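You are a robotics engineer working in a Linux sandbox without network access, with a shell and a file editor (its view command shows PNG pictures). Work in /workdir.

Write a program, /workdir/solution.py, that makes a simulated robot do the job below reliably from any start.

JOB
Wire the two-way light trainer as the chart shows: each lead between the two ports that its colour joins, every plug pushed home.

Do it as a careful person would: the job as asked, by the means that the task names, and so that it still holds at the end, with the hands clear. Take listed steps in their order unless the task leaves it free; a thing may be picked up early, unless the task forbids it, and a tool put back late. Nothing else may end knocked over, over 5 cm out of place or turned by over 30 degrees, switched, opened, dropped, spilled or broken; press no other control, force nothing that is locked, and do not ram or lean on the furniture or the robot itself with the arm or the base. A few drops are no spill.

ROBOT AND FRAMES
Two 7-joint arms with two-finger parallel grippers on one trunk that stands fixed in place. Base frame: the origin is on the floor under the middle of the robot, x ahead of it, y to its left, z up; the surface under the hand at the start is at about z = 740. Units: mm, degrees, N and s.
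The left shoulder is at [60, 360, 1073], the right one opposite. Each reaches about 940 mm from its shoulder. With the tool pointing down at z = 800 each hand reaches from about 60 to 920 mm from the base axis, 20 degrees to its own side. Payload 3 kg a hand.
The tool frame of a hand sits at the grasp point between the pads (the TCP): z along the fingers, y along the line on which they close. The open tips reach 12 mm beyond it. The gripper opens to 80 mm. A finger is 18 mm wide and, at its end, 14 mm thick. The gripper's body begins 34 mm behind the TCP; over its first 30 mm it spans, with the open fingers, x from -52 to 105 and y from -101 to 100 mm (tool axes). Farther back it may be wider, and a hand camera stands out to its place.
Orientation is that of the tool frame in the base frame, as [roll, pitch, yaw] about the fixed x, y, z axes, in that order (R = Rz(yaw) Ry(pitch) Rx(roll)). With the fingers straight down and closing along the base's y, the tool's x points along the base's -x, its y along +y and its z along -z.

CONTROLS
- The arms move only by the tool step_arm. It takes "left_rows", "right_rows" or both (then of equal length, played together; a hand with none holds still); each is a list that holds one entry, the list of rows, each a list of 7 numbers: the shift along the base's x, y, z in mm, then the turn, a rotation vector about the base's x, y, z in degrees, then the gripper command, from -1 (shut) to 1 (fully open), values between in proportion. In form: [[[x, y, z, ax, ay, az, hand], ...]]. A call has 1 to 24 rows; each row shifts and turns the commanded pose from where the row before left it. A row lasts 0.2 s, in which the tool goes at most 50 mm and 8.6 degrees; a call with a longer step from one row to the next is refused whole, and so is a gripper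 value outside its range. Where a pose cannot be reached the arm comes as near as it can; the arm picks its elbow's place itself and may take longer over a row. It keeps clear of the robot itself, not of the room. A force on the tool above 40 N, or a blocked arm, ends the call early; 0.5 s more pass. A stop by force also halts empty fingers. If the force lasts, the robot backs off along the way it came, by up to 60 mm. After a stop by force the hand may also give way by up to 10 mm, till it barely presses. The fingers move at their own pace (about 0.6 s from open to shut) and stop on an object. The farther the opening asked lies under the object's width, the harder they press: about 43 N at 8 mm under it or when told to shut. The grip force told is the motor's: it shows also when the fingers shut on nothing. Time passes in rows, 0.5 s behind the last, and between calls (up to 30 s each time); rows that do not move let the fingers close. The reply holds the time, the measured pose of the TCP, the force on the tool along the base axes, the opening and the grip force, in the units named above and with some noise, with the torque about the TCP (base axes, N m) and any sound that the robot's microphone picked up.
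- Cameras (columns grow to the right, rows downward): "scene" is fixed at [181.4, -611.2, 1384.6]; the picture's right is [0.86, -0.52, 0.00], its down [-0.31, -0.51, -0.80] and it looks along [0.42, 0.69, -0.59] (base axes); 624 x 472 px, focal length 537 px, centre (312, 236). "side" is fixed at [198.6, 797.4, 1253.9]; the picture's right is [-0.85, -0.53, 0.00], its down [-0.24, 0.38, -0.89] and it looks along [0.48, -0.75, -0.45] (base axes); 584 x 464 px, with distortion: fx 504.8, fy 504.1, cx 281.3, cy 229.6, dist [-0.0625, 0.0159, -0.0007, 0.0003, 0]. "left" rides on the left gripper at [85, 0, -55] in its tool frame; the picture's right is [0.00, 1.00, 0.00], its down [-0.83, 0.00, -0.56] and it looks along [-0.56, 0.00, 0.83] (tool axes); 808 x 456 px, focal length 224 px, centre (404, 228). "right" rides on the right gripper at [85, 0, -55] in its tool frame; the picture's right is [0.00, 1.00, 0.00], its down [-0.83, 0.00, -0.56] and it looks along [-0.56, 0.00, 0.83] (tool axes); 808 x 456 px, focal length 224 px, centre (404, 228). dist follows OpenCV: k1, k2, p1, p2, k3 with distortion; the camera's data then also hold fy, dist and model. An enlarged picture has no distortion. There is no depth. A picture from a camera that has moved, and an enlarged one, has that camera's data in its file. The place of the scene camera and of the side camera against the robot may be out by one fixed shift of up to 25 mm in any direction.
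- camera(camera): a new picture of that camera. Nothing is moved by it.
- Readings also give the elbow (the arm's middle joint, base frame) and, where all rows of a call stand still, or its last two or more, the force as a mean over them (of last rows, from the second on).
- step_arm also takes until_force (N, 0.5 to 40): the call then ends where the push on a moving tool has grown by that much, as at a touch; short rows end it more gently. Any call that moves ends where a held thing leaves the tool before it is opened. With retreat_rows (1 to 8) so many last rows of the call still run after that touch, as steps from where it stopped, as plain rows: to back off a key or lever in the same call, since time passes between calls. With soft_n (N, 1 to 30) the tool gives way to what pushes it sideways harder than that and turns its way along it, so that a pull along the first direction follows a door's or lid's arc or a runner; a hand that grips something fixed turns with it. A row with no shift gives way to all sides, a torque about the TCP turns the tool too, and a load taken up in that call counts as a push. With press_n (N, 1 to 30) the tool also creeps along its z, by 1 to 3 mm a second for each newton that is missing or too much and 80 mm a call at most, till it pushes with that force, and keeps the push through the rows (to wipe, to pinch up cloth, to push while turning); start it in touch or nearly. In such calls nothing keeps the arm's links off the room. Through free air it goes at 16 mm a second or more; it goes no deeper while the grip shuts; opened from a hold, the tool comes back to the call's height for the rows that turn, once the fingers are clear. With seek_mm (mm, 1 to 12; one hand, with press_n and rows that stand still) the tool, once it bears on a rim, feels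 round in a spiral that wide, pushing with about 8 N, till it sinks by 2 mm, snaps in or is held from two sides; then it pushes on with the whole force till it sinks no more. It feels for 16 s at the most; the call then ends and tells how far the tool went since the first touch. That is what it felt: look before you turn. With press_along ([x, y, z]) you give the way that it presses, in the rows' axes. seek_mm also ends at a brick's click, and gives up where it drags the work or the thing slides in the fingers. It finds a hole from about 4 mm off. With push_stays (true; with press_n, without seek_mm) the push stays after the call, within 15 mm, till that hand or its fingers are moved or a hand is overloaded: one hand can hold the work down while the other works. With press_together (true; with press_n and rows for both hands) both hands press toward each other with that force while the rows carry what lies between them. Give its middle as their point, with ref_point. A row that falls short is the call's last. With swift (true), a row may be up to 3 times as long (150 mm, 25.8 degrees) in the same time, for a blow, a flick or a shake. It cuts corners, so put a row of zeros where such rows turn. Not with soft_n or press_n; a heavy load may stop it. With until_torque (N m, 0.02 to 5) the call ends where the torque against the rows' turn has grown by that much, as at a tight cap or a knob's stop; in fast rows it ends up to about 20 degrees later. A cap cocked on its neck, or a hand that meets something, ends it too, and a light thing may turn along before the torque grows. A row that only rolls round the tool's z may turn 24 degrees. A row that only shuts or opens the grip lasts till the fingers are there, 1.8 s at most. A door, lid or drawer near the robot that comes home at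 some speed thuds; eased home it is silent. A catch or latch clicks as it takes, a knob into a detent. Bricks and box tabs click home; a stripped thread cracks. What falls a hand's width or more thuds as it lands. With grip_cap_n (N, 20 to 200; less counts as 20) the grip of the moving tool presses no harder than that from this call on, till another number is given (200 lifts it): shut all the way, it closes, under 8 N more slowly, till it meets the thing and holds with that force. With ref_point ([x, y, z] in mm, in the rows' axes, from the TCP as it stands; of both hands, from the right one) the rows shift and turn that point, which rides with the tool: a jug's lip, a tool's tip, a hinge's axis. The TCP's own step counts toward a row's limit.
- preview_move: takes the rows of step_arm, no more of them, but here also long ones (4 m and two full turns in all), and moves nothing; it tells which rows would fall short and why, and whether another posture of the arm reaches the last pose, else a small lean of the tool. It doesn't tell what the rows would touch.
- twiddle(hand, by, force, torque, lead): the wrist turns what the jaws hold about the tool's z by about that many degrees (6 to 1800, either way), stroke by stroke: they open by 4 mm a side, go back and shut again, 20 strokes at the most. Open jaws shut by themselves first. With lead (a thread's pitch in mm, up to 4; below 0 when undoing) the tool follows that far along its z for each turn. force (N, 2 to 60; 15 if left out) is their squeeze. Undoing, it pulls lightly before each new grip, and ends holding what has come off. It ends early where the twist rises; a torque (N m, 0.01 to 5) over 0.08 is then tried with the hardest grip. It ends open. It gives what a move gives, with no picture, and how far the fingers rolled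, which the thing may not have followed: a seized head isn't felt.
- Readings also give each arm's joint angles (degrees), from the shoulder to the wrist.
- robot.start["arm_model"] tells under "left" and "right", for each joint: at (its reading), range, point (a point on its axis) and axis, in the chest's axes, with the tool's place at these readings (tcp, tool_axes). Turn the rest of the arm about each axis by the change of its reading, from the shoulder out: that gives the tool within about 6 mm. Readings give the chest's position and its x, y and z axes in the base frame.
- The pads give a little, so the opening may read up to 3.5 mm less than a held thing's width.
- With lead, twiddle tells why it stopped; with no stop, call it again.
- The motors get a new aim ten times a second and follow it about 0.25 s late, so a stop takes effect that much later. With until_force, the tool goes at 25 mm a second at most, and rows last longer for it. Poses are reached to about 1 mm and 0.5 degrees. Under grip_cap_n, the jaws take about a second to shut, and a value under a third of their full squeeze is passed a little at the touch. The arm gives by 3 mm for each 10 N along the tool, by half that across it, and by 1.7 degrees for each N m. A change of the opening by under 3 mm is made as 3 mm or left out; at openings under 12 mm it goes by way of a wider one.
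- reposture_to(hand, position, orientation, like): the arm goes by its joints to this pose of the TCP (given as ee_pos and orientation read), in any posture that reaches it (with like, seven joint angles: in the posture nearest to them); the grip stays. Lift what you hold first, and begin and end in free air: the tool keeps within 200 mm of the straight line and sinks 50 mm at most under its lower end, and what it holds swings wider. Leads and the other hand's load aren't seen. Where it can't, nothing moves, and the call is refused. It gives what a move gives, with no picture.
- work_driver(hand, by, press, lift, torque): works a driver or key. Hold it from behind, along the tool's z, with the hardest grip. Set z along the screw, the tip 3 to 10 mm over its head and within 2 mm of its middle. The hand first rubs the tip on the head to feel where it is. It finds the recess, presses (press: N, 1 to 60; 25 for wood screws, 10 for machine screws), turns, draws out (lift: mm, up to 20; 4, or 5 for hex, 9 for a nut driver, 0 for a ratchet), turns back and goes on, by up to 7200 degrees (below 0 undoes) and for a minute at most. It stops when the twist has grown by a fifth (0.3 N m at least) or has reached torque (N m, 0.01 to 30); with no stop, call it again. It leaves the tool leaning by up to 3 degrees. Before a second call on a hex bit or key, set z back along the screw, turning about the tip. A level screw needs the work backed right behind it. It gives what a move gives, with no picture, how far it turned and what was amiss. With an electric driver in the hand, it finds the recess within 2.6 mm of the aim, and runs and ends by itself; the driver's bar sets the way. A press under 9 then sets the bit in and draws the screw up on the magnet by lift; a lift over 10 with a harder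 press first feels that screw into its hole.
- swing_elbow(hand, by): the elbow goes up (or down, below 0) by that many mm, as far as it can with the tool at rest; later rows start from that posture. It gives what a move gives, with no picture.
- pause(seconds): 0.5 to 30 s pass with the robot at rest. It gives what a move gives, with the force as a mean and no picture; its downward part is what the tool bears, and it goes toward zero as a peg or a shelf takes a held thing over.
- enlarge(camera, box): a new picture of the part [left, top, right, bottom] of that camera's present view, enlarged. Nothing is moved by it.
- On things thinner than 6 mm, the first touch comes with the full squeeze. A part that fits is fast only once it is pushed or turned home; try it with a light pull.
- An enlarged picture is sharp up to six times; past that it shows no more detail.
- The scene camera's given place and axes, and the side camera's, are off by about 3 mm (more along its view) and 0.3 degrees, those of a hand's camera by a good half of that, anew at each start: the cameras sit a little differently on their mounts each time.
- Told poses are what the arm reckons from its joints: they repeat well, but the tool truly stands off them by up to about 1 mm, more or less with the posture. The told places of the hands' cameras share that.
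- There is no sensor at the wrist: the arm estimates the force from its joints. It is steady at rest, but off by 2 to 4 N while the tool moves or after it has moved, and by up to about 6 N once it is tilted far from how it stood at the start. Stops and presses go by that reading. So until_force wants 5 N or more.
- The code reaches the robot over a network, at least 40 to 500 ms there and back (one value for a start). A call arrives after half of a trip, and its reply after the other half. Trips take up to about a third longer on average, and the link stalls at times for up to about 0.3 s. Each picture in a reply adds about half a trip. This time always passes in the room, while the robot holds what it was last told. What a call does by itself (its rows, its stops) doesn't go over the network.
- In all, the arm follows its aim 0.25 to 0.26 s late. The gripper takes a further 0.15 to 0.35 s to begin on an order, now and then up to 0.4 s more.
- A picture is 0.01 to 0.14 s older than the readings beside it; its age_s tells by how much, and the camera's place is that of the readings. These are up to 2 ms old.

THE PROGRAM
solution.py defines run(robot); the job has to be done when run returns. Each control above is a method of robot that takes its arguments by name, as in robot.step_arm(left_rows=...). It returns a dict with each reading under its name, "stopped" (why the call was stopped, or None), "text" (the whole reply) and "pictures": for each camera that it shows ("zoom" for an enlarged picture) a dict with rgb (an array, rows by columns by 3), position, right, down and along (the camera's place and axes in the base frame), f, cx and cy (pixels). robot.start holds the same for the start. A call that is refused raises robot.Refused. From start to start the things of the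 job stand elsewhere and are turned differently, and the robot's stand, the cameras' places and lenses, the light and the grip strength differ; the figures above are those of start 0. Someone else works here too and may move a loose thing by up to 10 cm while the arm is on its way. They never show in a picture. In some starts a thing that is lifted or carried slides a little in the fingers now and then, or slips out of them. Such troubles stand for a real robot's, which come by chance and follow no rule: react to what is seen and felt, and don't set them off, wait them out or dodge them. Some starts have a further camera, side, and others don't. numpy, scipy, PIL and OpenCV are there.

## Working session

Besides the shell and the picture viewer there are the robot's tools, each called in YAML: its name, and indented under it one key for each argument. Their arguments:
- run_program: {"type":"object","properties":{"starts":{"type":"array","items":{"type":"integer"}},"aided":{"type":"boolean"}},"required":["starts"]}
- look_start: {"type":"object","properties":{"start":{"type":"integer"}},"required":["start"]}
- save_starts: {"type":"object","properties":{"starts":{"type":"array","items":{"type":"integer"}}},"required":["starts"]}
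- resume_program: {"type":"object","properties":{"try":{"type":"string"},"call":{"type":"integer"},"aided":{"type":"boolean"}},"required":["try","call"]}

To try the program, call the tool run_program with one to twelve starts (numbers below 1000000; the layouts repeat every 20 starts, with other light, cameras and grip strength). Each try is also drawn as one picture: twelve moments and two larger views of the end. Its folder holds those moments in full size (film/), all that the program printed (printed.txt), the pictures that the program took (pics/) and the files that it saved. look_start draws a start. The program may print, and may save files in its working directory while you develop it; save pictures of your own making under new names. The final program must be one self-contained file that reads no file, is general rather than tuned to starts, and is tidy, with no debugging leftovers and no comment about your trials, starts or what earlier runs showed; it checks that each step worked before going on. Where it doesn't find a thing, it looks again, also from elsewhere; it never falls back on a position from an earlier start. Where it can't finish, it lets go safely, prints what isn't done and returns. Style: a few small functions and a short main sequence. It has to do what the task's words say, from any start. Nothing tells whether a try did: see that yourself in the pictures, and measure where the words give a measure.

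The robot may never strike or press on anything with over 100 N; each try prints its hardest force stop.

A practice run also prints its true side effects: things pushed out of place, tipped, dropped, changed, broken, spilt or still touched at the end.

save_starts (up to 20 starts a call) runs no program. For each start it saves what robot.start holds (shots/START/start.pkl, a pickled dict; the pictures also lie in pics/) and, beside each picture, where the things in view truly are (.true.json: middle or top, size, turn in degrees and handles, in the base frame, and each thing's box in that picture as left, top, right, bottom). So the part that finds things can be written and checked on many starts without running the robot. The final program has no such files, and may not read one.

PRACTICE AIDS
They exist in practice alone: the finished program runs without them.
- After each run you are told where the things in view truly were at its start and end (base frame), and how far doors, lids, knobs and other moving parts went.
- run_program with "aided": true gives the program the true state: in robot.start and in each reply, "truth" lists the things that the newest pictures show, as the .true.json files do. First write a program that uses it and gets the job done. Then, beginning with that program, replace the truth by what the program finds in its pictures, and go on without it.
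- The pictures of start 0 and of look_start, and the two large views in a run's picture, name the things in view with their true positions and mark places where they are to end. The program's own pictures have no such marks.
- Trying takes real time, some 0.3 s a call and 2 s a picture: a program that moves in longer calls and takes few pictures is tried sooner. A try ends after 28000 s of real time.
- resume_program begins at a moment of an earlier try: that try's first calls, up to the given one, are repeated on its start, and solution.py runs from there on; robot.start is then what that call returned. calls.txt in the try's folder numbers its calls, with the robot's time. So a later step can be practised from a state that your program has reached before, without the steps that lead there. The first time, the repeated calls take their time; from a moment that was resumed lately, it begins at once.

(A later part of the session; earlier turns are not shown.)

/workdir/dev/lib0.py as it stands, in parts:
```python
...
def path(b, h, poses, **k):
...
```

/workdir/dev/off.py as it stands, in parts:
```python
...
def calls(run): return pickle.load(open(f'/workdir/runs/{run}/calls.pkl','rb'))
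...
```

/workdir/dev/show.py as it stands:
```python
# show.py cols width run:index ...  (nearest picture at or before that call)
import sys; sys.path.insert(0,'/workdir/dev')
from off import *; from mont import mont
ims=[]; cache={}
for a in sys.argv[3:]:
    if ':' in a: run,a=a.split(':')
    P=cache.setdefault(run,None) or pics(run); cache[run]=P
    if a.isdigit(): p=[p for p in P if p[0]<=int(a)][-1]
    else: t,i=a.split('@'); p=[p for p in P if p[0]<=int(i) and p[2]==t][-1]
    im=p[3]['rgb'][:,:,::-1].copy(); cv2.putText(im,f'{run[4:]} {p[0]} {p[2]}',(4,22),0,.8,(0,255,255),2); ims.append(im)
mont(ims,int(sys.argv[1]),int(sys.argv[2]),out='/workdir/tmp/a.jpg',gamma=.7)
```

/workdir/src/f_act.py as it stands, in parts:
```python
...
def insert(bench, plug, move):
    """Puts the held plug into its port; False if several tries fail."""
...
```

run_program:
  starts: [0,4,5,9,17,3]
  aided: true

```text
start 0: the program ran to its end; ended at 1130 s after 659 calls; force stops 2, the hardest at 50 N; side effects: none; picture: runs/022_start0/film.png
truly, at the start (base frame, mm): red lead middle [524.0, 354.0, 850.0]; red plug middle [524.0, 419.0, 773.0], turned -90.0 degrees; red plug middle [524.0, 289.0, 773.0], turned -90.0 degrees; green lead middle [609.0, 354.0, 850.0]; green plug middle [609.0, 419.0, 773.0], turned -90.0 degrees; green plug middle [609.0, 289.0, 773.0], turned -90.0 degrees; black lead middle [694.0, 354.0, 850.0]; black plug middle [694.0, 419.0, 773.0], turned -90.0 degrees; black plug middle [694.0, 289.0, 773.0], turned -90.0 degrees; brown lead middle [779.0, 354.0, 850.0]; brown plug middle [779.0, 419.0, 773.0], turned -90.0 degrees; brown plug middle [779.0, 289.0, 773.0], turned -90.0 degrees; blue lead middle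 [524.0, -246.0, 850.0]; blue plug middle [524.0, -181.0, 773.0], turned -90.0 degrees; blue plug middle [524.0, -311.0, 773.0], turned -90.0 degrees; orange lead middle [609.0, -246.0, 850.0]
truly, at the end (base frame, mm): red lead middle [568.0, 124.0, 847.0]; red plug middle [566.0, 158.0, 791.0], turned 49.0 degrees; red plug middle [552.0, 87.0, 791.0], turned 116.0 degrees; green lead middle [683.0, 108.0, 844.0]; green plug middle [671.0, 121.0, 791.0], turned 162.0 degrees; green plug middle [656.0, 46.0, 791.0], turned -69.0 degrees; black lead middle [571.0, -15.0, 844.0]; black plug middle [642.0, -28.0, 791.0], turned 0.0 degrees; black plug middle [534.0, -7.0, 791.0], turned -133.0 degrees; brown lead middle [629.0, 190.0, 854.0]; brown plug middle [685.0, 191.0, 791.0], turned 33.0 degrees; brown plug middle [574.0, 197.0, 791.0], turned 179.0 degrees; blue lead middle [633.0, 106.0, 842.0]; blue plug middle [663.0, 82.0, 791.0], turned -108.0 degrees; blue plug middle [678.0, 156.0, 792.0], turned 13.0 degrees; orange lead middle [533.0, -6.0, 848.0]
SUPPLY E - LAMP E: the fingers did not get down to the plug
SUPPLY E - LAMP E: the fingers did not get down to the plug
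SUPPLY E - LAMP E: the fingers did not get down to the plug
Not done: the plug in SUPPLY E is not home; the plug in LAMP E is not home

start 4: the program ran to its end; ended at 1008 s after 480 calls; force stops 0; side effects: none; picture: runs/022_start4/film.png
truly, at the start (base frame, mm): red lead middle [424.0, 254.0, 850.0]; red plug middle [424.0, 319.0, 773.0], turned -90.0 degrees; red plug middle [424.0, 189.0, 773.0], turned -90.0 degrees; green lead middle [509.0, 254.0, 850.0]; green plug middle [509.0, 319.0, 773.0], turned -90.0 degrees; green plug middle [509.0, 189.0, 773.0], turned -90.0 degrees; black lead middle [594.0, 254.0, 850.0]; black plug middle [594.0, 319.0, 773.0], turned -90.0 degrees; black plug middle [594.0, 189.0, 773.0], turned -90.0 degrees; brown lead middle [679.0, 254.0, 850.0]; brown plug middle [679.0, 319.0, 773.0], turned -90.0 degrees; brown plug middle [679.0, 189.0, 773.0], turned -90.0 degrees; blue lead middle [424.0, -346.0, 850.0]; blue plug middle [424.0, -281.0, 773.0], turned -90.0 degrees; blue plug middle [424.0, -411.0, 773.0], turned -90.0 degrees; orange lead middle [509.0, -346.0, 850.0]
truly, at the end (base frame, mm): red lead middle [500.0, 15.0, 845.0]; red plug middle [487.0, 54.0, 791.0], turned 45.0 degrees; red plug middle [492.0, -18.0, 791.0], turned 84.0 degrees; green lead middle [609.0, 37.0, 843.0]; green plug middle [597.0, 46.0, 791.0], turned 159.0 degrees; green plug middle [603.0, -30.0, 791.0], turned -69.0 degrees; black lead middle [532.0, -91.0, 846.0]; black plug middle [608.0, -106.0, 791.0], turned -109.0 degrees; black plug middle [498.0, -113.0, 791.0], turned -144.0 degrees; brown lead middle [538.0, 129.0, 825.0]; brown plug middle [592.0, 118.0, 791.0], turned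 -22.0 degrees; brown plug middle [484.0, 94.0, 791.0], turned 163.0 degrees; blue lead middle [573.0, 20.0, 848.0]; blue plug middle [600.0, 6.0, 791.0], turned -132.0 degrees; blue plug middle [595.0, 82.0, 791.0], turned 7.0 degrees; orange lead middle [495.0, -119.0, 863.0]
Done: every lead is in its ports.

start 5: the program ran to its end; ended at 1146 s after 737 calls; force stops 0; side effects: none; picture: runs/022_start5/film.png
truly, at the start (base frame, mm): red lead middle [574.0, 204.0, 850.0]; red plug middle [574.0, 269.0, 773.0], turned -90.0 degrees; red plug middle [574.0, 139.0, 773.0], turned -90.0 degrees; green lead middle [659.0, 204.0, 850.0]; green plug middle [659.0, 269.0, 773.0], turned -90.0 degrees; green plug middle [659.0, 139.0, 773.0], turned -90.0 degrees; black lead middle [744.0, 204.0, 850.0]; black plug middle [744.0, 269.0, 773.0], turned -90.0 degrees; black plug middle [744.0, 139.0, 773.0], turned -90.0 degrees; brown lead middle [829.0, 204.0, 850.0]; brown plug middle [829.0, 269.0, 773.0], turned -90.0 degrees; brown plug middle [829.0, 139.0, 773.0], turned -90.0 degrees; blue lead middle [574.0, -396.0, 850.0]; blue plug middle [574.0, -331.0, 773.0], turned -90.0 degrees; blue plug middle [574.0, -461.0, 773.0], turned -90.0 degrees; orange lead middle [659.0, -396.0, 850.0]
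truly, at the end (base frame, mm): red lead middle [584.0, -6.0, 835.0]; red plug middle [598.0, 3.0, 791.0], turned 53.0 degrees; red plug middle [593.0, -69.0, 791.0], turned -150.0 degrees; green lead middle [695.0, -35.0, 843.0]; green plug middle [707.0, -21.0, 791.0], turned 144.0 degrees; green plug middle [701.0, -97.0, 791.0], turned -62.0 degrees; black lead middle [624.0, -172.0, 844.0]; black plug middle [696.0, -173.0, 791.0], turned 8.0 degrees; black plug middle [586.0, -165.0, 791.0], turned -69.0 degrees; brown lead middle [659.0, 43.0, 857.0]; brown plug middle [712.0, 51.0, 791.0], turned 58.0 degrees; brown plug middle [601.0, 43.0, 791.0], turned -150.0 degrees; blue lead middle [698.0, -50.0, 845.0]; blue plug middle [704.0, -61.0, 791.0], turned -100.0 degrees; blue plug middle [709.0, 15.0, 791.0], turned -19.0 degrees; orange lead middle [597.0, -182.0, 851.0]
Done: every lead is in its ports.

start 9: the program ran to its end; ended at 1379 s after 802 calls; force stops 6, the hardest at 49 N; side effects: none; picture: runs/022_start9/film.png
truly, at the start (base frame, mm): red lead middle [474.0, 354.0, 850.0]; red plug middle [474.0, 419.0, 773.0], turned -90.0 degrees; red plug middle [474.0, 289.0, 773.0], turned -90.0 degrees; green lead middle [559.0, 354.0, 850.0]; green plug middle [559.0, 419.0, 773.0], turned -90.0 degrees; green plug middle [559.0, 289.0, 773.0], turned -90.0 degrees; black lead middle [644.0, 354.0, 850.0]; black plug middle [644.0, 419.0, 773.0], turned -90.0 degrees; black plug middle [644.0, 289.0, 773.0], turned -90.0 degrees; brown lead middle [729.0, 354.0, 850.0]; brown plug middle [729.0, 419.0, 773.0], turned -90.0 degrees; brown plug middle [729.0, 289.0, 773.0], turned -90.0 degrees; blue lead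 middle [474.0, -246.0, 850.0]; blue plug middle [474.0, -181.0, 773.0], turned -90.0 degrees; blue plug middle [474.0, -311.0, 773.0], turned -90.0 degrees; orange lead middle [559.0, -246.0, 850.0]
truly, at the end (base frame, mm): red lead middle [470.0, 102.0, 844.0]; red plug middle [486.0, 139.0, 791.0], turned 69.0 degrees; red plug middle [496.0, 68.0, 791.0], turned -153.0 degrees; green lead middle [581.0, 117.0, 848.0]; green plug middle [597.0, 140.0, 791.0], turned 146.0 degrees; green plug middle [608.0, 64.0, 792.0], turned -46.0 degrees; black lead middle [577.0, -34.0, 841.0]; black plug middle [510.0, -27.0, 791.0], turned -124.0 degrees; black plug middle [619.0, -10.0, 791.0], turned 105.0 degrees; brown lead middle [529.0, 204.0, 855.0]; brown plug middle [586.0, 211.0, 792.0], turned 12.0 degrees; brown plug middle [480.0, 179.0, 791.0], turned 144.0 degrees; blue lead middle [572.0, 121.0, 839.0]; blue plug middle [603.0, 100.0, 791.0], turned -86.0 degrees; blue plug middle [591.0, 175.0, 791.0], turned -13.0 degrees; orange lead middle [512.0, -22.0, 841.0]
SUPPLY N - LAMP N: the fingers did not get down to the plug
SUPPLY E - LAMP E: the fingers did not get down to the plug
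SUPPLY N - LAMP N: the fingers did not get down to the plug
SUPPLY N - LAMP N: the fingers did not get down to the plug
SUPPLY E - LAMP E: the fingers did not get down to the plug
LAMP L - UPSTAIRS COM: the fingers did not get down to the plug
Not done: the plug in LAMP E is not home; the plug in LAMP L is not home

start 17: the program ran to its end; ended at 1349 s after 657 calls; force stops 1, the hardest at 46 N; side effects: none; picture: runs/022_start17/film.png
truly, at the start (base frame, mm): red lead middle [474.0, 154.0, 850.0]; red plug middle [474.0, 219.0, 773.0], turned -90.0 degrees; red plug middle [474.0, 89.0, 773.0], turned -90.0 degrees; green lead middle [559.0, 154.0, 850.0]; green plug middle [559.0, 219.0, 773.0], turned -90.0 degrees; green plug middle [559.0, 89.0, 773.0], turned -90.0 degrees; black lead middle [644.0, 154.0, 850.0]; black plug middle [644.0, 219.0, 773.0], turned -90.0 degrees; black plug middle [644.0, 89.0, 773.0], turned -90.0 degrees; brown lead middle [729.0, 154.0, 850.0]; brown plug middle [729.0, 219.0, 773.0], turned -90.0 degrees; brown plug middle [729.0, 89.0, 773.0], turned -90.0 degrees; blue lead middle [474.0, -446.0, 850.0]; blue plug middle [474.0, -381.0, 773.0], turned -90.0 degrees; blue plug middle [474.0, -511.0, 773.0], turned -90.0 degrees; orange lead middle [559.0, -446.0, 850.0]
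truly, at the end (base frame, mm): red lead middle [511.0, -101.0, 846.0]; red plug middle [499.0, -61.0, 791.0], turned 48.0 degrees; red plug middle [509.0, -132.0, 791.0], turned 110.0 degrees; green lead middle [603.0, -71.0, 832.0]; green plug middle [610.0, -62.0, 791.0], turned 162.0 degrees; green plug middle [620.0, -137.0, 791.0], turned -33.0 degrees; black lead middle [565.0, -189.0, 833.0]; black plug middle [631.0, -212.0, 791.0], turned -139.0 degrees; black plug middle [521.0, -227.0, 791.0], turned 27.0 degrees; brown lead middle [562.0, 17.0, 852.0]; brown plug middle [600.0, 10.0, 791.0], turned 46.0 degrees; brown plug middle [494.0, -21.0, 791.0], turned -140.0 degrees; blue lead middle [627.0, -58.0, 842.0]; blue plug middle [615.0, -101.0, 791.0], turned -83.0 degrees; blue plug middle [605.0, -26.0, 791.0], turned 8.0 degrees; orange lead middle [507.0, -221.0, 826.0]
UPSTAIRS L1 - DOWNSTAIRS L1: the fingers did not get down to the plug
Not done: the plug in UPSTAIRS L1 is not home

start 3: the program ran to its end; ended at 1490 s after 771 calls; force stops 6, the hardest at 51 N; side effects: none; picture: runs/022_start3/film.png
truly, at the start (base frame, mm): red lead middle [574.0, 254.0, 850.0]; red plug middle [574.0, 319.0, 773.0], turned -90.0 degrees; red plug middle [574.0, 189.0, 773.0], turned -90.0 degrees; green lead middle [659.0, 254.0, 850.0]; green plug middle [659.0, 319.0, 773.0], turned -90.0 degrees; green plug middle [659.0, 189.0, 773.0], turned -90.0 degrees; black lead middle [744.0, 254.0, 850.0]; black plug middle [744.0, 319.0, 773.0], turned -90.0 degrees; black plug middle [744.0, 189.0, 773.0], turned -90.0 degrees; brown lead middle [829.0, 254.0, 850.0]; brown plug middle [829.0, 319.0, 773.0], turned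 -90.0 degrees; brown plug middle [829.0, 189.0, 773.0], turned -90.0 degrees; blue lead middle [574.0, -346.0, 850.0]; blue plug middle [574.0, -281.0, 773.0], turned -90.0 degrees; blue plug middle [574.0, -411.0, 773.0], turned -90.0 degrees; orange lead middle [659.0, -346.0, 850.0]
truly, at the end (base frame, mm): red lead middle [622.0, 20.0, 853.0]; red plug middle [616.0, 44.0, 791.0], turned 73.0 degrees; red plug middle [610.0, -28.0, 791.0], turned -110.0 degrees; green lead middle [723.0, 1.0, 851.0]; green plug middle [724.0, 20.0, 791.0], turned 128.0 degrees; green plug middle [718.0, -56.0, 792.0], turned -78.0 degrees; black lead middle [642.0, -113.0, 832.0]; black plug middle [713.0, -131.0, 791.0], turned -35.0 degrees; black plug middle [603.0, -123.0, 791.0], turned -44.0 degrees; brown lead middle [700.0, 86.0, 827.0]; brown plug middle [729.0, 92.0, 793.0], turned 34.0 degrees; brown plug middle [619.0, 84.0, 791.0], turned -163.0 degrees; blue lead middle [691.0, 4.0, 850.0]; blue plug middle [721.0, -20.0, 791.0], turned -121.0 degrees; blue plug middle [727.0, 56.0, 791.0], turned 22.0 degrees; orange lead middle [618.0, -126.0, 846.0]
SUPPLY N - LAMP N: the fingers did not get down to the plug
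SUPPLY N - LAMP N: the fingers did not get down to the plug
SUPPLY E - LAMP E: the fingers did not get down to the plug
UPSTAIRS L1 - DOWNSTAIRS L1: the fingers did not get down to the plug
UPSTAIRS L2 - DOWNSTAIRS L2: the fingers did not get down to the plug
SUPPLY N - LAMP N: the fingers did not get down to the plug
SUPPLY E - LAMP E: the fingers did not get down to the plug
LAMP L - UPSTAIRS COM: the fingers did not get down to the plug
UPSTAIRS L1 - DOWNSTAIRS L1: the fingers did not get down to the plug
UPSTAIRS L2 - DOWNSTAIRS L2: the fingers did not get down to the plug
SUPPLY N - LAMP N: the fingers did not get down to the plug
LAMP L - UPSTAIRS COM: the fingers did not get down to the plug
UPSTAIRS L1 - DOWNSTAIRS L1: the fingers did not get down to the plug
UPSTAIRS L2 - DOWNSTAIRS L2: the fingers did not get down to the plug
Not done: the plug in SUPPLY L is not home; the plug in SUPPLY N is not home; the plug in LAMP N is not home; the plug in LAMP E is not home; the plug in LAMP L is not home; the plug in UPSTAIRS L1 is not home; the plug in UPSTAIRS L2 is not home
```

```bash
cd /workdir && python3 dev/summ.py 022
```

```text
== 022_start0 22 moves, wiggled 0 t=1124.1
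  73 grn l r>SE [-93,-204,4,-160] f(7°,3mm,q0.70) MISS0.5 UPRIGHT0 p18/-0.s
  133 blu l D1>SN [31,-117,4,-136] MISS0.8 MISS0.7 MISS0.5 MISS-0.9 <186 reyaw -117.50 -69.35> MISS0.7 MISS0.3 p18/-0.s
  250 yel r r>D2 [137,-35,4,-152] MISS0.9 p18/-0.s
  517 ora r r>DC [92,-61,4,-140] p18/0.2s caught@542[-14,25,7]
  583 grn r LE>LE [121,121,4] <587 grasp stopped in row 6 (right hand): the force on the tool passed its >
  603 grn l SE>SE [-132,-132,4] follow0.22 <608 grasp stopped in row 6 (left hand): the force on the tool passed its l>
  audit@583 LE[-0.4,8.8] U2[0.2,1.4,0.2] UC[8.8,-0.4,-0.4]
  audit@603 SE[3.4,-0.4] LE[-0.4,8.8] LL[1.0,-0.4,0.8] UC[8.6,-0.4,-0.4]
  audit@632 SN[0.8,0.8] LE[-0.4,8.8] UC[8.8,-0.4,-0.4]
  audit@658 SN[0.8,0.8] SE[8.8,-0.4] LE[-0.4,8.8] U2[0.2,0.8,0.0] UC[8.8,-0.2,-0.4]
== 022_start3 40 moves, wiggled 1 t=1484.3
  146 yel r r>U2 [95,-40,4,-134] f(4°,7mm,q0.67) f(22°,6mm,q0.69) MISS-0.1 UPRIGHT6 f(-6°,6mm,q0.68) p12/7.2x p19/0.0s
  519 brn l SL>SL [-133,-133,4] follow0.24 p18/-0.
  531 blu l SN>SN [-135,-135,4] <535 grasp stopped in row 6 (left hand): the force on the tool passed its l> caught@539[24,22,38]
  543 blu r LN>LN [126,126,4] <548 grasp stopped in row 6 (right hand): the force on the tool passed its >
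  552 grn r LE>LE [124,124,4] <556 grasp stopped in row 6 (right hand): the force on the tool passed its >
  560 blk r U1>U1 [130,130,4] <564 grasp stopped in row 6 (right hand): the force on the tool passed its >
  568 yel r U2>U2 [127,127,4] <572 grasp stopped in row 6 (right hand): the force on the tool passed its >
  588 brn l SL>SL [-193,-193,4] grip12.2 p19/-0.
  628 pur r UC>UC [101,101,4] follow0.22 p19/0.0 caught@641[5,-34,30]
  696 blu r SN>SN [227,227,11] caught@706[4,5,-2]
  732 pur l LL>LL [-134,-134,11] <737 grasp stopped in row 6 (left hand): the force on the tool passed its l>
  audit@519 SL[5.8,0.0] SN[-0.4,5.6] LN[5.0,-0.4] LE[1.6,8.4] LL[8.8,-0.4,-0.4] U1[8.8,-0.4,5.0] U2[5.6,0.4,4.8]
  audit@588 SL[5.4,1.0] SN[-0.4,3.8] LN[4.6,-0.4] LE[1.6,8.0] LL[8.8,-0.4,1.0] U1[3.6,-0.4,5.4] U2[6.0,0.8,5.6] UC[5.6,1.4,1.4]
  audit@682 SL[3.4,0.2] SN[-0.4,8.8] LN[5.4,-0.4] LE[2.4,8.2] LL[8.8,1.4,0.8] U1[8.8,-0.4,5.2] U2[5.8,0.8,4.4] UC[0.0,2.4,-0.4]
  audit@770 SL[5.2,1.4] SN[-0.4,2.8] LN[5.0,-0.4] LE[1.4,8.4] LL[8.8,1.6,1.4] U1[4.2,-0.4,5.2] U2[6.0,0.8,5.2]
== 022_start4 18 moves, wiggled 0 t=1002.4
  214 blk l r>D1 [-93,-242,4,-138] f(4°,1mm,q0.40!) f(-18°,15mm,q0.43!) p19/-0.s
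  audit@479 LL[3.2,-0.4,0.0] U1[-0.4,-0.4,6.4]
== 022_start5 20 moves, wiggled 1 t=1141.9
  48 blu r r>LN [66,208,4,135] MISS1.0 MISS0.1 MISS-0.9 p17/-0.s
  132 grn l r>LE [-95,70,11,159] p17/2.4x p17/2.4x p17/2.0x p17/2.4x p17/1.4x p17/2.2x p18/1.4x p19/-s
  301 blk r FI>U1 [232,127,4,-117] <354 reyaw 127.21 175.36> <398 reyaw 175.58 211.36> MISS0.9 f(-7°,1mm,q0.65) f(-7°,0mm,q0.70) f(-8°,1mm,q0.66) f(-8°,0mm,q0.69) p19/-s
  545 pur r r>LL [102,215,4,143] port2 MISS-0.5 port2 MISS-0.4 port2 MISS-0.9 p18/-0.s
  713 pur r UC>UC [97,97,4] follow0.21 p18/-0.
  audit@713 LL[-0.4,7.6,-0.4] U1[-0.4,7.4,-0.4] U2[0.0,2.4,0.0] UC[2.2,-0.2,6.8]
  audit@736 LL[-0.4,8.8,-0.4] U1[-0.4,7.6,-0.4] UC[7.6,0.0,-0.4]
== 022_start9 26 moves, wiggled 0 t=1372.9
  25 blu r r>D1 [94,-68,4,-194] MISS0.3 p17/0.0s
  62 blu r r>LN [50,223,4,157] MISS0.4 MISS0.3 MISS-0.6 p17/-0.s
  146 grn l r>LE [-95,77,4,174] MISS0.3 <200 reyaw 76.90 76.82> MISS0.5 p18/0.0s
  303 blk l r>SL [-81,53,4,143] MISS0.5 p17/0.2s
  419 pur r r>UC [104,221,4,188] str p17/-0.s caught@444[16,15,14]
  449 pur r r>LL [80,230,4,180] port2 MISS0.8 port2 MISS0.3 port2 MISS0.1 port2 p18/-0.s
  509 ora r r>DC [105,-39,4,-156] port2 MISS0.2 port2 p17/0.0s caught@543[-31,26,14]
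  695 blu r LN>LN [139,139,4] str <701 grasp stopped in row 6 (right hand): the force on the tool passed its >
  705 grn r LE>LE [137,137,4] <709 grasp stopped in row 6 (right hand): the force on the tool passed its >
  725 blu l SN>SN [-118,-118,4] str follow0.24 <732 grasp stopped in row 5 (left hand): the force on the tool passed its l>
  736 blu l LN>LN [-220,-220,4] str <742 grasp stopped in row 6 (left hand): the force on the tool passed its l>
  746 grn l LE>LE [-223,-223,4] <750 grasp stopped in row 6 (left hand): the force on the tool passed its l>
  780 pur l LL>LL [-118,-118,4] <784 grasp stopped in row 6 (left hand): the force on the tool passed its l>
  audit@695 LN[-0.4,8.4] LE[-0.4,3.6] UC[8.8,-0.4,-0.4]
  audit@725 SN[0.2,8.8] LN[-0.4,8.4] LE[-0.4,5.2] LL[0.8,-0.4,0.8] UC[8.8,-0.4,-0.4]
  audit@768 LE[1.6,4.4,1.6] LL[1.4,1.4,1.4] UC[8.8,-0.4,-0.4] MI[-0.2,6.6,-0.4]
  audit@801 SL[0.6,0.8,-0.4] SE[-0.4,-0.4,8.8] LE[1.0,0.0,1.0] LL[1.4,1.4,1.4] UC[8.8,0.0,-0.4] MI[-0.2,7.0,-0.4]
== 022_start17 23 moves, wiggled 1 t=1343.6 [456 carry pop]
  48 blu r r>LN [60,209,4,142] MISS0.4 p18/-0.s
  252 blk r FI>U1 [-53,139,4,229] follow0.18 p18/-s
  372 pur r r>LL [85,215,4,159] MISS0.7 MISS0.3 MISS0.1 p18/0.2s
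  448 ora r r>MO [157,-67,4,-212] follow0.06 p18/-0.s
  541 brn l SL>SL [-120,-120,4] str follow0.23 p18/-0. caught@555[17,31,23]
  559 blk r U1>U1 [150,150,4] <564 grasp stopped in row 6 (right hand): the force on the tool passed its >
  619 blk l U1>U1 [-180,-180,18] str p18/-x p19/-x p19/0.0
  audit@541 SL[8.8,0.0] LL[8.0,-0.4,-0.4,-0.4,-0.4,0.2] U1[5.4,-0.4,-0.4,7.8,4.6,-0.4] UC[-0.4,-0.4,-0.4,-0.4,-0.4,2.8] DC[0.2]
  audit@586 LL[7.4,-0.4,-0.4,-0.4,-0.4,0.2] U1[4.8,-0.4,-0.4,8.8,4.2,-0.4] U2[0.6,0.4,0.6,0.6,0.6,0.8] DC[0.0]
  audit@619 LL[7.8,-0.4,-0.4,-0.4,-0.4,0.0] U1[2.2,-0.4,-0.4,6.2,5.4,-0.4] U2[0.6,0.6,0.6,0.4,0.8,0.6] DC[0.0]
  audit@656 LL[7.2,-0.4,-0.4,-0.4,-0.4,-0.4] U1[2.4,-0.4,-0.4,7.2,4.0,-0.4] U2[0.6,0.6,0.8,0.6,0.6,6.0] D2[0.0,0.0,0.0,0.2,0.2,7.4] DC[-0.4]
```

View /workdir/runs/022_start3/film.png

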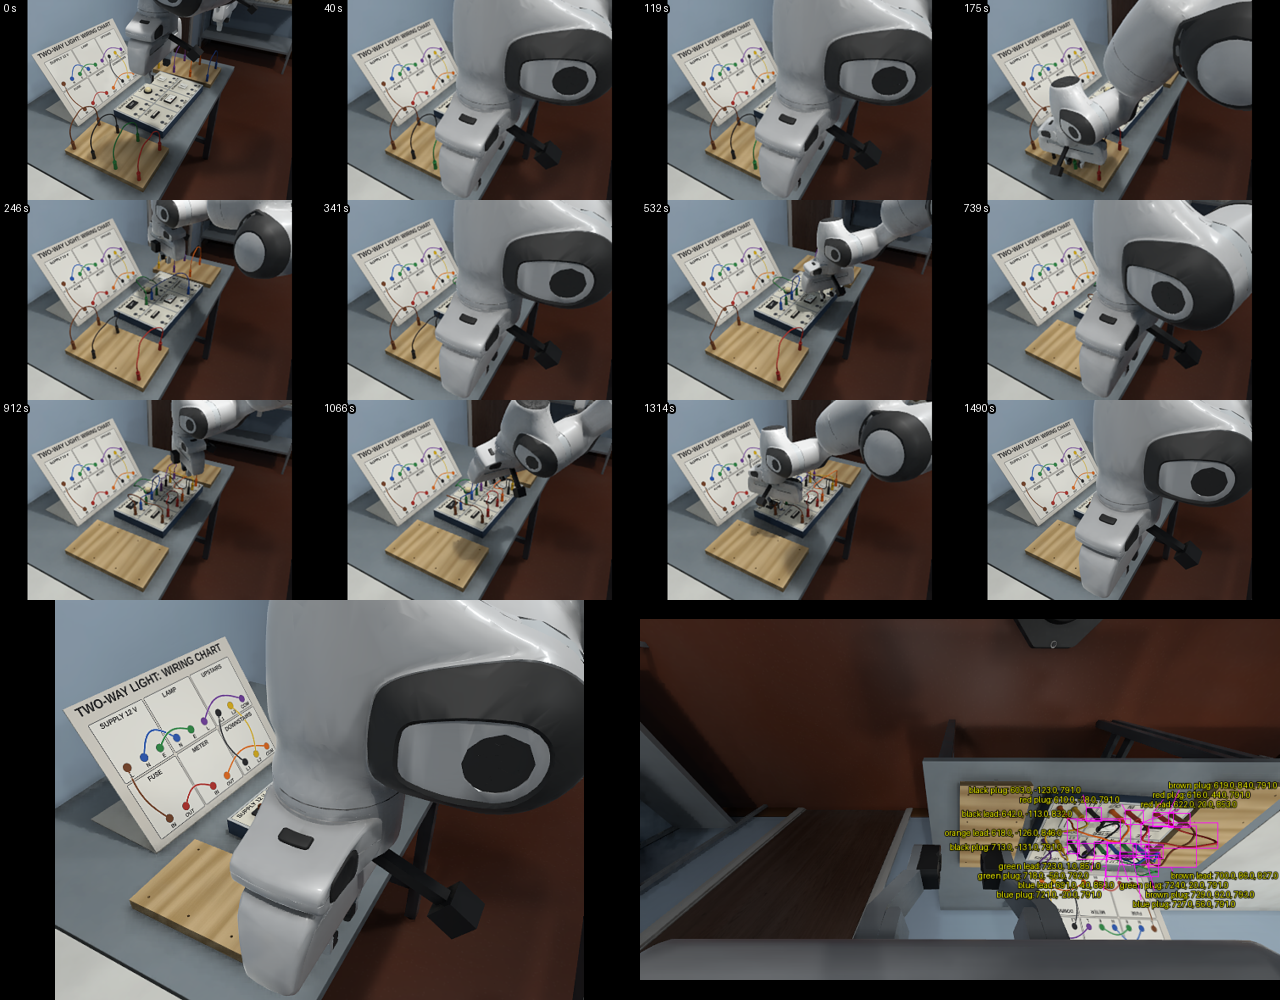

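```bash
cd /workdir && cat > dev/seated.py <<'EOF'
# truth z of plugs at the first audit picture / at the end
import sys; sys.path.insert(0,'/workdir/dev')
from off import *
for run in [os.path.basename(d) for a in sys.argv[1:] for d in sorted(glob.glob(f'/workdir/runs/{a}*'),key=lambda d:int(d.split('start')[1]))]:
    C=calls(run); idx=[i for i,c in enumerate(C) if c[3]=='audit' and c[2].get('truth')]
    if not idx: print(run,'none'); continue
    for i in (idx[0],idx[-1]):
        T=C[i][2]['truth']
        print(run,i,' '.join(f"{x['name'][:3]}{x['centre'][2]-791:.1f}" for x in T if x['name'].endswith('plug')))
EOF
python3 dev/seated.py 022; python3 - <<'EOF'
import sys; sys.path.insert(0,'/workdir/dev')
from off import *
C=calls('022_start3'); i=[i for i,c in enumerate(C) if c[3]=='audit' and c[0]=='enlarge']; print(i[:8]); print(C[i[0]][2]['truth'][:3]); print(len(C[i[0]][2]['truth']))
EOF
python3 dev/show.py 2 808 022_start3:audit@508 audit@510 audit@516 audit@519
```

```text
022_start0 573 red0.0 red0.0 gre0.0 gre0.0 bla0.0 bla0.0 bro0.0 bro0.0 blu0.0 blu0.0
022_start0 659 red0.0 red0.0 gre0.0 gre0.0 bla0.0 bla0.0 bro0.0 bro0.0 blu0.0 blu1.0
022_start3 509 red0.0 red0.0 gre0.0 gre0.0 bla0.0 bla0.0 bro0.0 bro0.0 blu0.0 blu0.0
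022_start3 771 red0.0 red0.0 gre0.0 gre1.0 bla0.0 bla0.0 bro2.0 bro0.0 blu0.0 blu0.0
022_start4 469 red0.0 red0.0 gre0.0 gre0.0 bla0.0 bla0.0 bro0.0 bro0.0 blu0.0 blu0.0
022_start4 480 red0.0 red0.0 gre0.0 gre0.0 bla0.0 bla0.0 bro0.0 bro0.0 blu0.0 blu0.0
022_start5 703 red0.0 red0.0 gre0.0 gre0.0 bla0.0 bla0.0 bro0.0 bro0.0 blu0.0 blu0.0
022_start5 737 red0.0 red0.0 gre0.0 gre0.0 bla0.0 bla0.0 bro0.0 bro0.0 blu0.0 blu0.0
022_start9 685 red0.0 red0.0 gre0.0 gre0.0 bla0.0 bla0.0 bro0.0 bro0.0 blu0.0 blu0.0
022_start9 802 red0.0 red0.0 gre0.0 gre1.0 bla0.0 bla0.0 bro1.0 bro0.0 blu0.0 blu0.0
022_start17 525 red0.0 red0.0 gre0.0 gre0.0 bla0.0 bla0.0 bro0.0 bro0.0 blu0.0 blu0.0
022_start17 657 red0.0 red0.0 gre0.0 gre0.0 bla0.0 bla0.0 bro0.0 bro0.0 blu0.0 blu0.0
[510, 512, 515, 517, 519, 579, 581, 584]
[{'name': 'red lead', 'centre': [622.0, 20.0, 853.0], 'corners': [[609.0, 70.0, 872.0], [610.0, -28.0, 836.0], [638.0, -29.0, 844.0], [610.0, 70.0, 867.0]], 'top_z': 881.0}, {'name': 'red plug', 'centre': [616.0, 44.0, 791.0], 'size': [12.0, 12.0, 58.0], 'yaw': 72.0, 'tilt': 0, 'foot_top_z': [762.0, 820.0]}, {'name': 'red plug', 'centre': [610.0, -28.0, 791.0], 'size': [12.0, 12.0, 58.0], 'yaw': -110.0, 'tilt': 0, 'foot_top_z': [762.0, 820.0]}]
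16Traceback (most recent call last):
  File "/workdir/dev/show.py", line 9, in <module>
    else: t,i=a.split('@'); p=[p for p in P if p[0]<=int(i) and p[2]==t][-1]
                              ~~~~~~~~~~~~~~~~~~~~~~~~~~~~~~~~~~~~~~~~~~^^^^
IndexError: list index out of range
```

View /workdir/tmp/a.jpg

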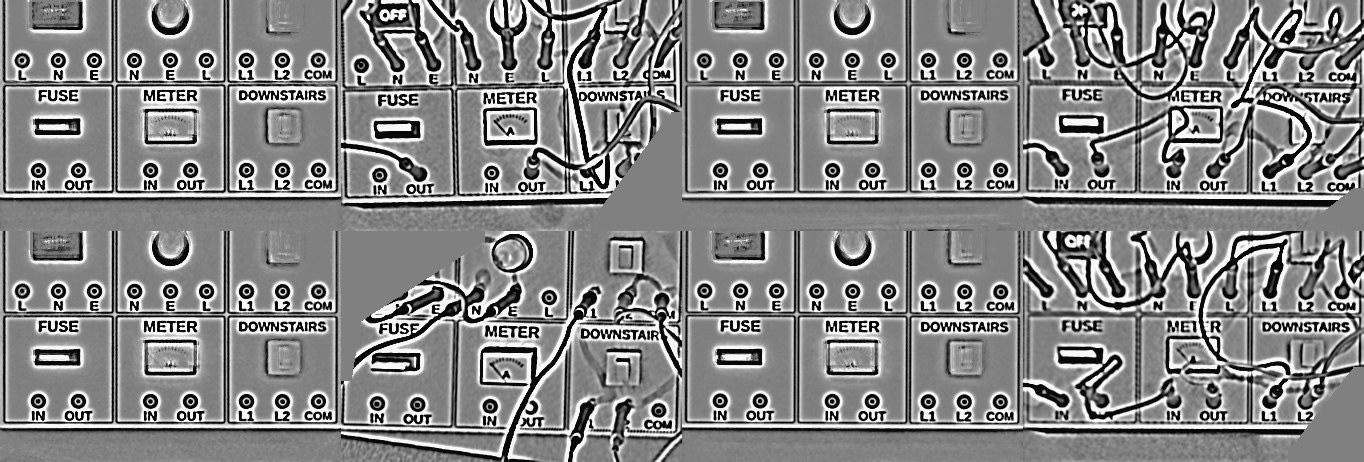

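```bash
cd /workdir && python3 dev/show.py 2 808 022_start3:510 512 517 519; grep -E '^\[(510|512|517|519) ' runs/022_start3/log.txt | cut -c1-110
```

```text
[510 914.7] follow [663.55 -51.77 779.88  -0.07] 0.34
[510 914.7] gap 5.80 0.58 0.60 [0. 0. 0.]
[510 914.7] gap -0.20 0.57 0.73 [0.2 0.  0. ]
[510 914.7] gap -0.40 0.64 0.73 [-0.4  0.   0. ]
[510 914.7] gap 5.00 0.59 0.69 [-0.2  0.2  0. ]
[510 914.7] gap -0.40 0.61 0.73 [-0.6  0.2  0. ]
[510 914.7] gap 1.60 0.64 0.55 [0.2 0.  0. ]
[510 914.7] gap -0.40 0.67 0.72 [0.2 0.  0. ]
[510 914.7] gap -0.40 0.67 0.73 [0.2 0.  0. ]
[512 919.2] follow [663.18 -51.34 779.88  -0.07] 0.32
[512 919.2] gap 0.00 0.57 0.74 [ 0.  -0.2  0. ]
[512 919.2] gap -0.40 0.57 0.72 [0.6 0.  0. ]
[512 919.2] gap 5.60 0.59 0.63 [ 0.2 -0.2  0. ]
[512 919.2] gap -0.40 0.65 0.73 [-0.4  0.2  0. ]
[512 919.2] gap -0.40 0.61 0.72 [-0.6  0.2  0. ]
[512 919.2] gap 8.40 0.65 0.59 [-0.2  0.2  0. ]
[512 919.2] gap -0.20 0.66 0.72 [0.4 0.  0. ]
[512 919.2] gap -0.20 0.65 0.73 [0.4 0.  0. ]
[517 931.6] follow [664.12 -52.02 779.88  -0.08] 0.30
[517 931.6] gap 0.00 0.55 0.63 [ 0.  -0.2  0. ]
[517 931.6] gap -0.40 0.61 0.71 [-0.4 -0.2  0. ]
[517 931.6] gap 0.00 0.56 0.73 [ 0.  -0.4  0. ]
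[517 931.6] gap -0.40 0.59 0.73 [-0.4 -0.2  0. ]
[517 931.6] gap 0.20 0.70 0.72 [ 0.  -0.4  0. ]
[517 931.6] gap 0.40 0.71 0.73 [-0.2 -0.2  0. ]
[517 931.6] gap 0.00 0.71 0.71 [0. 0. 0.]
[517 931.6] gap 8.40 0.24 0.00 [1.6 0.4 0. ]
[519 936.9] follow [663.66 -52.79 779.88  -0.08] 0.29
[519 936.9] gap -0.40 0.63 0.71 [-0.4  0.4  0. ]
[519 936.9] gap -0.40 0.61 0.68 [0.6 0.  0. ]
[519 936.9] gap -0.40 0.55 0.73 [0. 0. 0.]
[519 936.9] gap 5.00 0.68 0.54 [-0.2  0.2  0. ]
[519 936.9] gap 0.00 0.70 0.73 [0. 0. 0.]
[519 936.9] gap 4.80 0.58 0.51 [-1.4  1.   0. ]
[519 936.9] gap 0.60 0.42 0.26 [ 1.4 -0.8  0. ]
[519 936.9] gap 0.00 0.70 0.73 [-0.2  0.2  0. ]
[519 936.9] audit {0: [5.8, 0.0], 9: [-0.2, -0.4], 1: [-0.4, 5.6], 3: [5.0, -0.4], 2: [-0.4, -0.4], 4: [1.6, 8
[519 936.9] MOVE SUPPLY L - FUSE IN left [0 0 9] [-133. -133.    4.]
```

View /workdir/tmp/a.jpg

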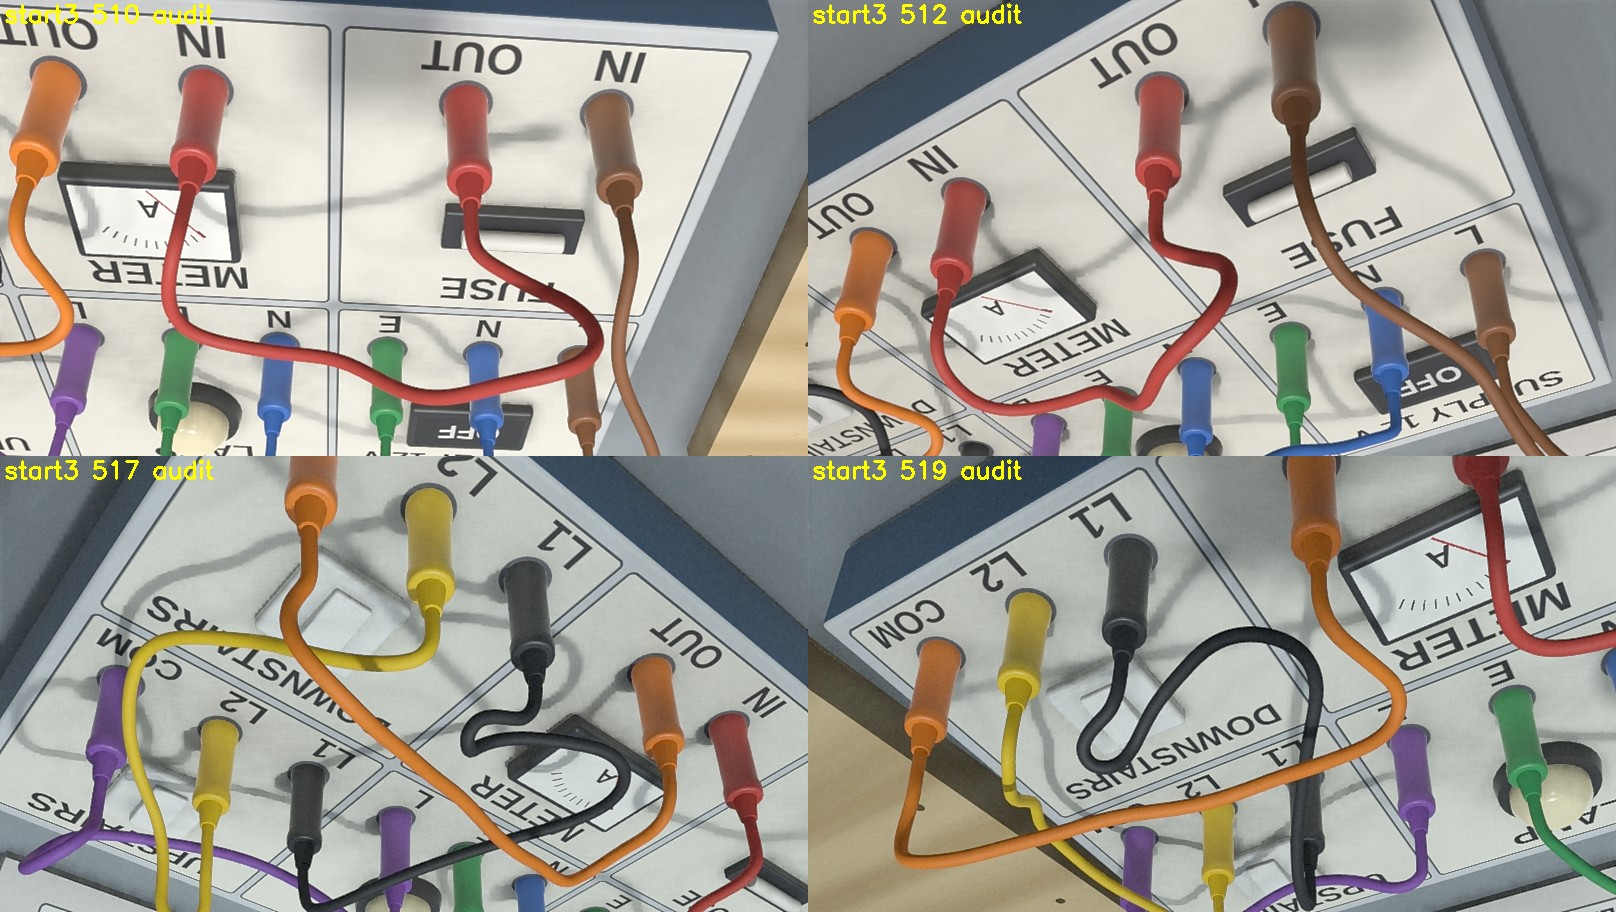

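```bash
cd /workdir && awk '/^\[301 /,/^\[420 /' runs/022_start5/log.txt | grep -E 'enter|note|MOVE|push' | cut -c1-120; echo; awk '/^\[48 /,/^\[110 /' runs/022_start5/log.txt | grep -vE ' !! | gap ' | cut -c1-140 | head -30; echo; awk '/^\[448 /,/^\[480 /' runs/022_start17/log.txt | cut -c1-140 | head -20
```

```text
[301 508.4] MOVE UPSTAIRS L1 - DOWNSTAIRS L1 right [ 9  6 12] [ 232.  127.    4. -117.   82.]
[319 540.4] enter 1.62 [-0.3  -0.48] [-4.8 -1.6 10.8]
[330 550.6] enter 1.33 [-0.22  0.12] [-0.6 -1.5  2.3]
[340 560.2] enter 1.01 [ 0.22 -0.1 ] [ 0.2 -2.3  1.3]
[352 571.0] enter 1.25 [0.28 0.04] [-0.8 -0.3 -0.2]
[354 572.3] note reyaw 127.21 175.36
[364 582.4] enter 1.26 [ 0.15 -0.58] [-2.1 -2.3 11. ]
[374 591.2] enter 1.20 [0.91 0.26] [-0.3 -0.6 11.7]
[386 602.5] enter 1.12 [ 0.28 -0.38] [-0.8 -1.2  1.3]
[396 611.2] enter 1.11 [0.68 0.03] [-2.3 -2.3 10.9]
[398 612.5] note reyaw 175.58 211.36
[408 622.3] enter 1.27 [ 0.91 -0.61] [-2.2 -1.3 11. ]
[419 632.4] enter 0.87 [0.36 0.63] [-0.5 -0.5  1.1]
[431 643.6] enter 1.10 [0.37 0.51] [ 0.  -0.1  2.2]
[442 652.9] enter 5.98 [ 0.6  -1.29] [ 0.3 -3.2  3.5]
[444 655.5] push 19.00 none False [-1.3 -3.2 19.5] True
[449 666.8] MOVE UPSTAIRS L1 - DOWNSTAIRS L1 left [12 13  6] [-45.  36.   4.  27.  55.]
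[466 696.0] enter 6.09 [0.12 0.02] [-0.1  0.8  3.8]
[468 698.5] push 18.69 0.00 False [-0.6  0.6 18. ] True
[473 708.9] MOVE SUPPLY L - FUSE IN left [23  0 22] [-106.   44.    4.  127.    0.]
[491 736.3] enter 5.88 [ 0.23 -0.15] [-0.8 -0.4  3.7]
[493 738.9] push 18.88 -0.20 False [-1.4  0.6 17.4] True
[498 749.3] MOVE SUPPLY L - FUSE IN left [22  9  0] [-163.   27.   18.  147.  105.]
[515 778.8] enter 6.12 [ 0.25 -0.57] [-1.   0.5  4.3]
[517 781.4] push 19.13 -0.40 False [-3.4  0.6 22.6] True
[522 791.9] MOVE LAMP L - UPSTAIRS COM right [28  8 29] [  91.   13.    4. -147.   -0.]
[538 816.8] enter 4.95 [0.21 0.54] [-3.5  0.4  4.9]
[540 819.4] push 17.95 -0.20 False [-6.  -0.9 22.3] True
[545 830.3] MOVE LAMP L - UPSTAIRS COM right [29  5  8] [102. 215.   4. 143. 173.]
[562 855.5] enter -0.51 [1.16 0.12] [-1.5 -1.1  1.4]
[574 866.4] enter -0.44 [0.08 0.44] [ 0.7 -0.4  1. ]
[585 876.4] enter -0.90 [0.48 0.4 ] [-1.4 -1.3  1.3]
[595 885.5] enter 4.74 [ 1.57 -0.81] [ 0.2 -0.9  6.8]
[597 888.1] push 17.59 -0.20 False [-0.8 -3.8 22.9] True
[602 899.2] MOVE METER OUT - DOWNSTAIRS COM right [26 15 27] [  90.  -56.    4. -139.   -0.]
[619 925.7] enter 5.88 [ 0.68 -0.78] [ 0.1 -2.9  3.9]
[621 928.2] push 18.16 -0.40 False [-1.6 -3.2 23.3] True
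[626 939.1] MOVE METER OUT - DOWNSTAIRS COM right [27 12 15] [ 114.  -68.    4. -225. -268.]
[644 968.4] enter 5.76 [ 0.56 -0.34] [-0.6 -1.2  4.2]
[646 971.0] push 18.25 -0.40 False [-1.1 -3.  23. ] True
[651 982.0] MOVE FUSE OUT - METER IN left [17 10 16] [-97.  47.   4. 190.   0.]
[670 1013.9] enter 5.46 [0.64 0.08] [0.9 1.4 4.4]
[672 1016.5] push 19.25 -0.40 False [-1.6  3.  19.4] True
[677 1027.4] MOVE FUSE OUT - METER IN left [16 11 10] [-110.   42.    4.  166.  180.]
[695 1056.4] enter 5.62 [0.33 0.05] [ 1.7 -1.9  3.3]
[697 1059.0] push 18.72 -0.20 False [-1.3  1.  18.7] True
[713 1091.7] MOVE LAMP L - UPSTAIRS COM right [8 8 5] [97. 97.  4.]
[720 1104.4] push 18.10 -0.20 False [-4.7 -1.9 20. ] False

[48 115.4] MOVE SUPPLY N - LAMP N right [25  3 13] [ 66. 208.   4. 135. 129.]
[51 121.7] stand [0.8 0.8 0. ] [1.72 1.72] 0.73
[53 124.9] grip 10.90 [-2.1 -0.3  0.2]
[56 133.0] carried 10.90 [ 1.  -0.8 -0.1] [   6.5   42.    22.1   91.1  -20.    46.6 -171.5]
[60 134.8] fit True 3.28 [ 1.5   1.13 -0.57] 0.65 1.19 [-1.74  1.25 46.53]
[60 134.8] port True [ 0.2  -0.12  0.  ]
[62 136.9] fit True 4.03 [ 0.5  -0.1  -0.23] 0.67 1.28 [-1.25  1.15 46.3 ]
[66 142.4] enter 0.98 [ 0.51 -0.9 ] [-0.7 -0.6  0.1]
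[72 145.7] fit True 3.53 [-0.27 -0.11 -0.31] 0.68 1.29 [-1.52  1.04 45.99]
[72 145.7] port True [ 0.17 -0.04  0.  ]
[74 148.0] fit True 2.78 [-0.14  0.21 -0.13] 0.67 1.25 [-1.66  1.25 45.86]
[78 153.3] enter 0.07 [-0.12 -0.36] [-0.1 -1.6  1.2]
[84 156.7] fit True 1.28 [-0.64  0.34 -0.21] 0.68 1.32 [-2.3   1.59 45.65]
[84 156.7] port True [0.18 0.05 0.  ]
[86 158.9] fit True 2.03 [ 0.49  0.01 -0.22] 0.67 1.31 [-1.81  1.6  45.43]
[89 163.6] enter -0.87 [ 1.01 -0.55] [ 0.5 -0.1  0.3]
[95 166.9] fit True 0.24 [-0.99 -0.24 -0.23] 0.67 1.29 [-2.81  1.36 45.2 ]
[95 166.9] port True [0.55 0.17 0.  ]
[97 169.2] fit True 0.49 [ 0.23 -0.12 -0.1 ] 0.68 1.31 [-2.58  1.24 45.1 ]
[99 172.4] enter 3.55 [ 1.4  -0.86] [-1.  -3.8  6.4]
[101 175.0] push 16.65 -0.20 False [ 0.2 -6.2 22.9] True
[106 186.0] MOVE SUPPLY E - LAMP E left [19  2 18] [ -96. -225.    4. -163.   -0.]
[111 198.3] stand [-0.2  0.2  0. ] [0.86 5.14] 0.73
[113 201.8] grip 11.20 [0.7 0.4 1.5]
[115 209.0] carried 11.20 [ 0.   0.5 -0.7] [   7.4   55.7   32.1   76.5  -31.6   52.6 -179.8]
[119 211.0] fit True 0.04 [ 0.49  0.1  -0.12] 0.66 1.28 [-3.31 -0.24 47.09]
[119 211.0] port True [-0.2  -0.25  0.  ]
[121 213.1] fit True 0.29 [ 0.28  0.06 -0.19] 0.68 1.28 [-3.04 -0.18 46.9 ]
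[125 218.2] enter 5.38 [ 0.22 -0.27] [ 3.1 -1.4  4.1]
[127 220.8] push 18.98 0.20 False [ 2.7 -0.4 18.4] True

[448 865.5] MOVE METER OUT - DOWNSTAIRS COM right [27 12 15] [ 157.  -67.    4. -212. -201.]
[452 874.9] stand [ 0.4 -1.   0. ] [ 3.43 -3.43] 0.67
[454 879.1] grip 11.10 [-0.1  0.6  0.6]
[457 890.5] carried 11.10 [ 1.2 -1.4 -3.1] [  7.4   4.5  17.7 141.3   5.2  34.1  87.3]
[461 893.5] fit True 4.30 [-0.49 -1.04 -0.35] 0.70 1.27 [-3.21 -1.01 47.1 ]
[462 893.5] follow [ 547.57 -122.87  780.17    0.04] 0.06
[462 893.5] follow [ 566.6  -144.65  780.17    0.13] 0.36
[462 893.5] port True [-0.1   0.16  0.  ]
[464 901.0] fit True 5.55 [ 0.61  0.24 -0.08] 0.71 1.34 [-2.6  -0.78 47.02]
[468 907.2] enter 5.10 [-1.2   0.28] [-2.5  0.9  2.4]
[470 910.2] gap -0.40 0.69 0.63 [ 0.4 -0.2  0. ]
[470 910.2] push 17.90 -0.40 True [0.8 2.2 0.2] True
[475 921.6] MOVE FUSE OUT - METER IN left [17 10 16] [-82.  61.   4. 190.   0.]
[479 931.9] straight [ 15.8 -21.1  -0.6 140.9  -4.2  61.5 -64.6] None
[481 934.0] stand [-0.2 -1.   0. ] [ 0.86 -0.86] 0.71
[483 938.1] grip 11.10 [-0.8  1.   0.9]
[486 947.0] carried 11.10 [ 0.5  1.4 -0.3] [ 38.5  26.5   4.7 115.2   2.8  37.7 101.8]
[490 949.6] fit True 1.28 [ 0.24  0.32 -0.32] 0.72 1.14 [-3.3  -0.33 46.37]
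[490 949.6] port True [-0.46  0.85  0.  ]
[492 952.1] fit True 1.78 [ 0.32  0.   -0.05] 0.71 1.22 [-2.98 -0.33 46.31]
```

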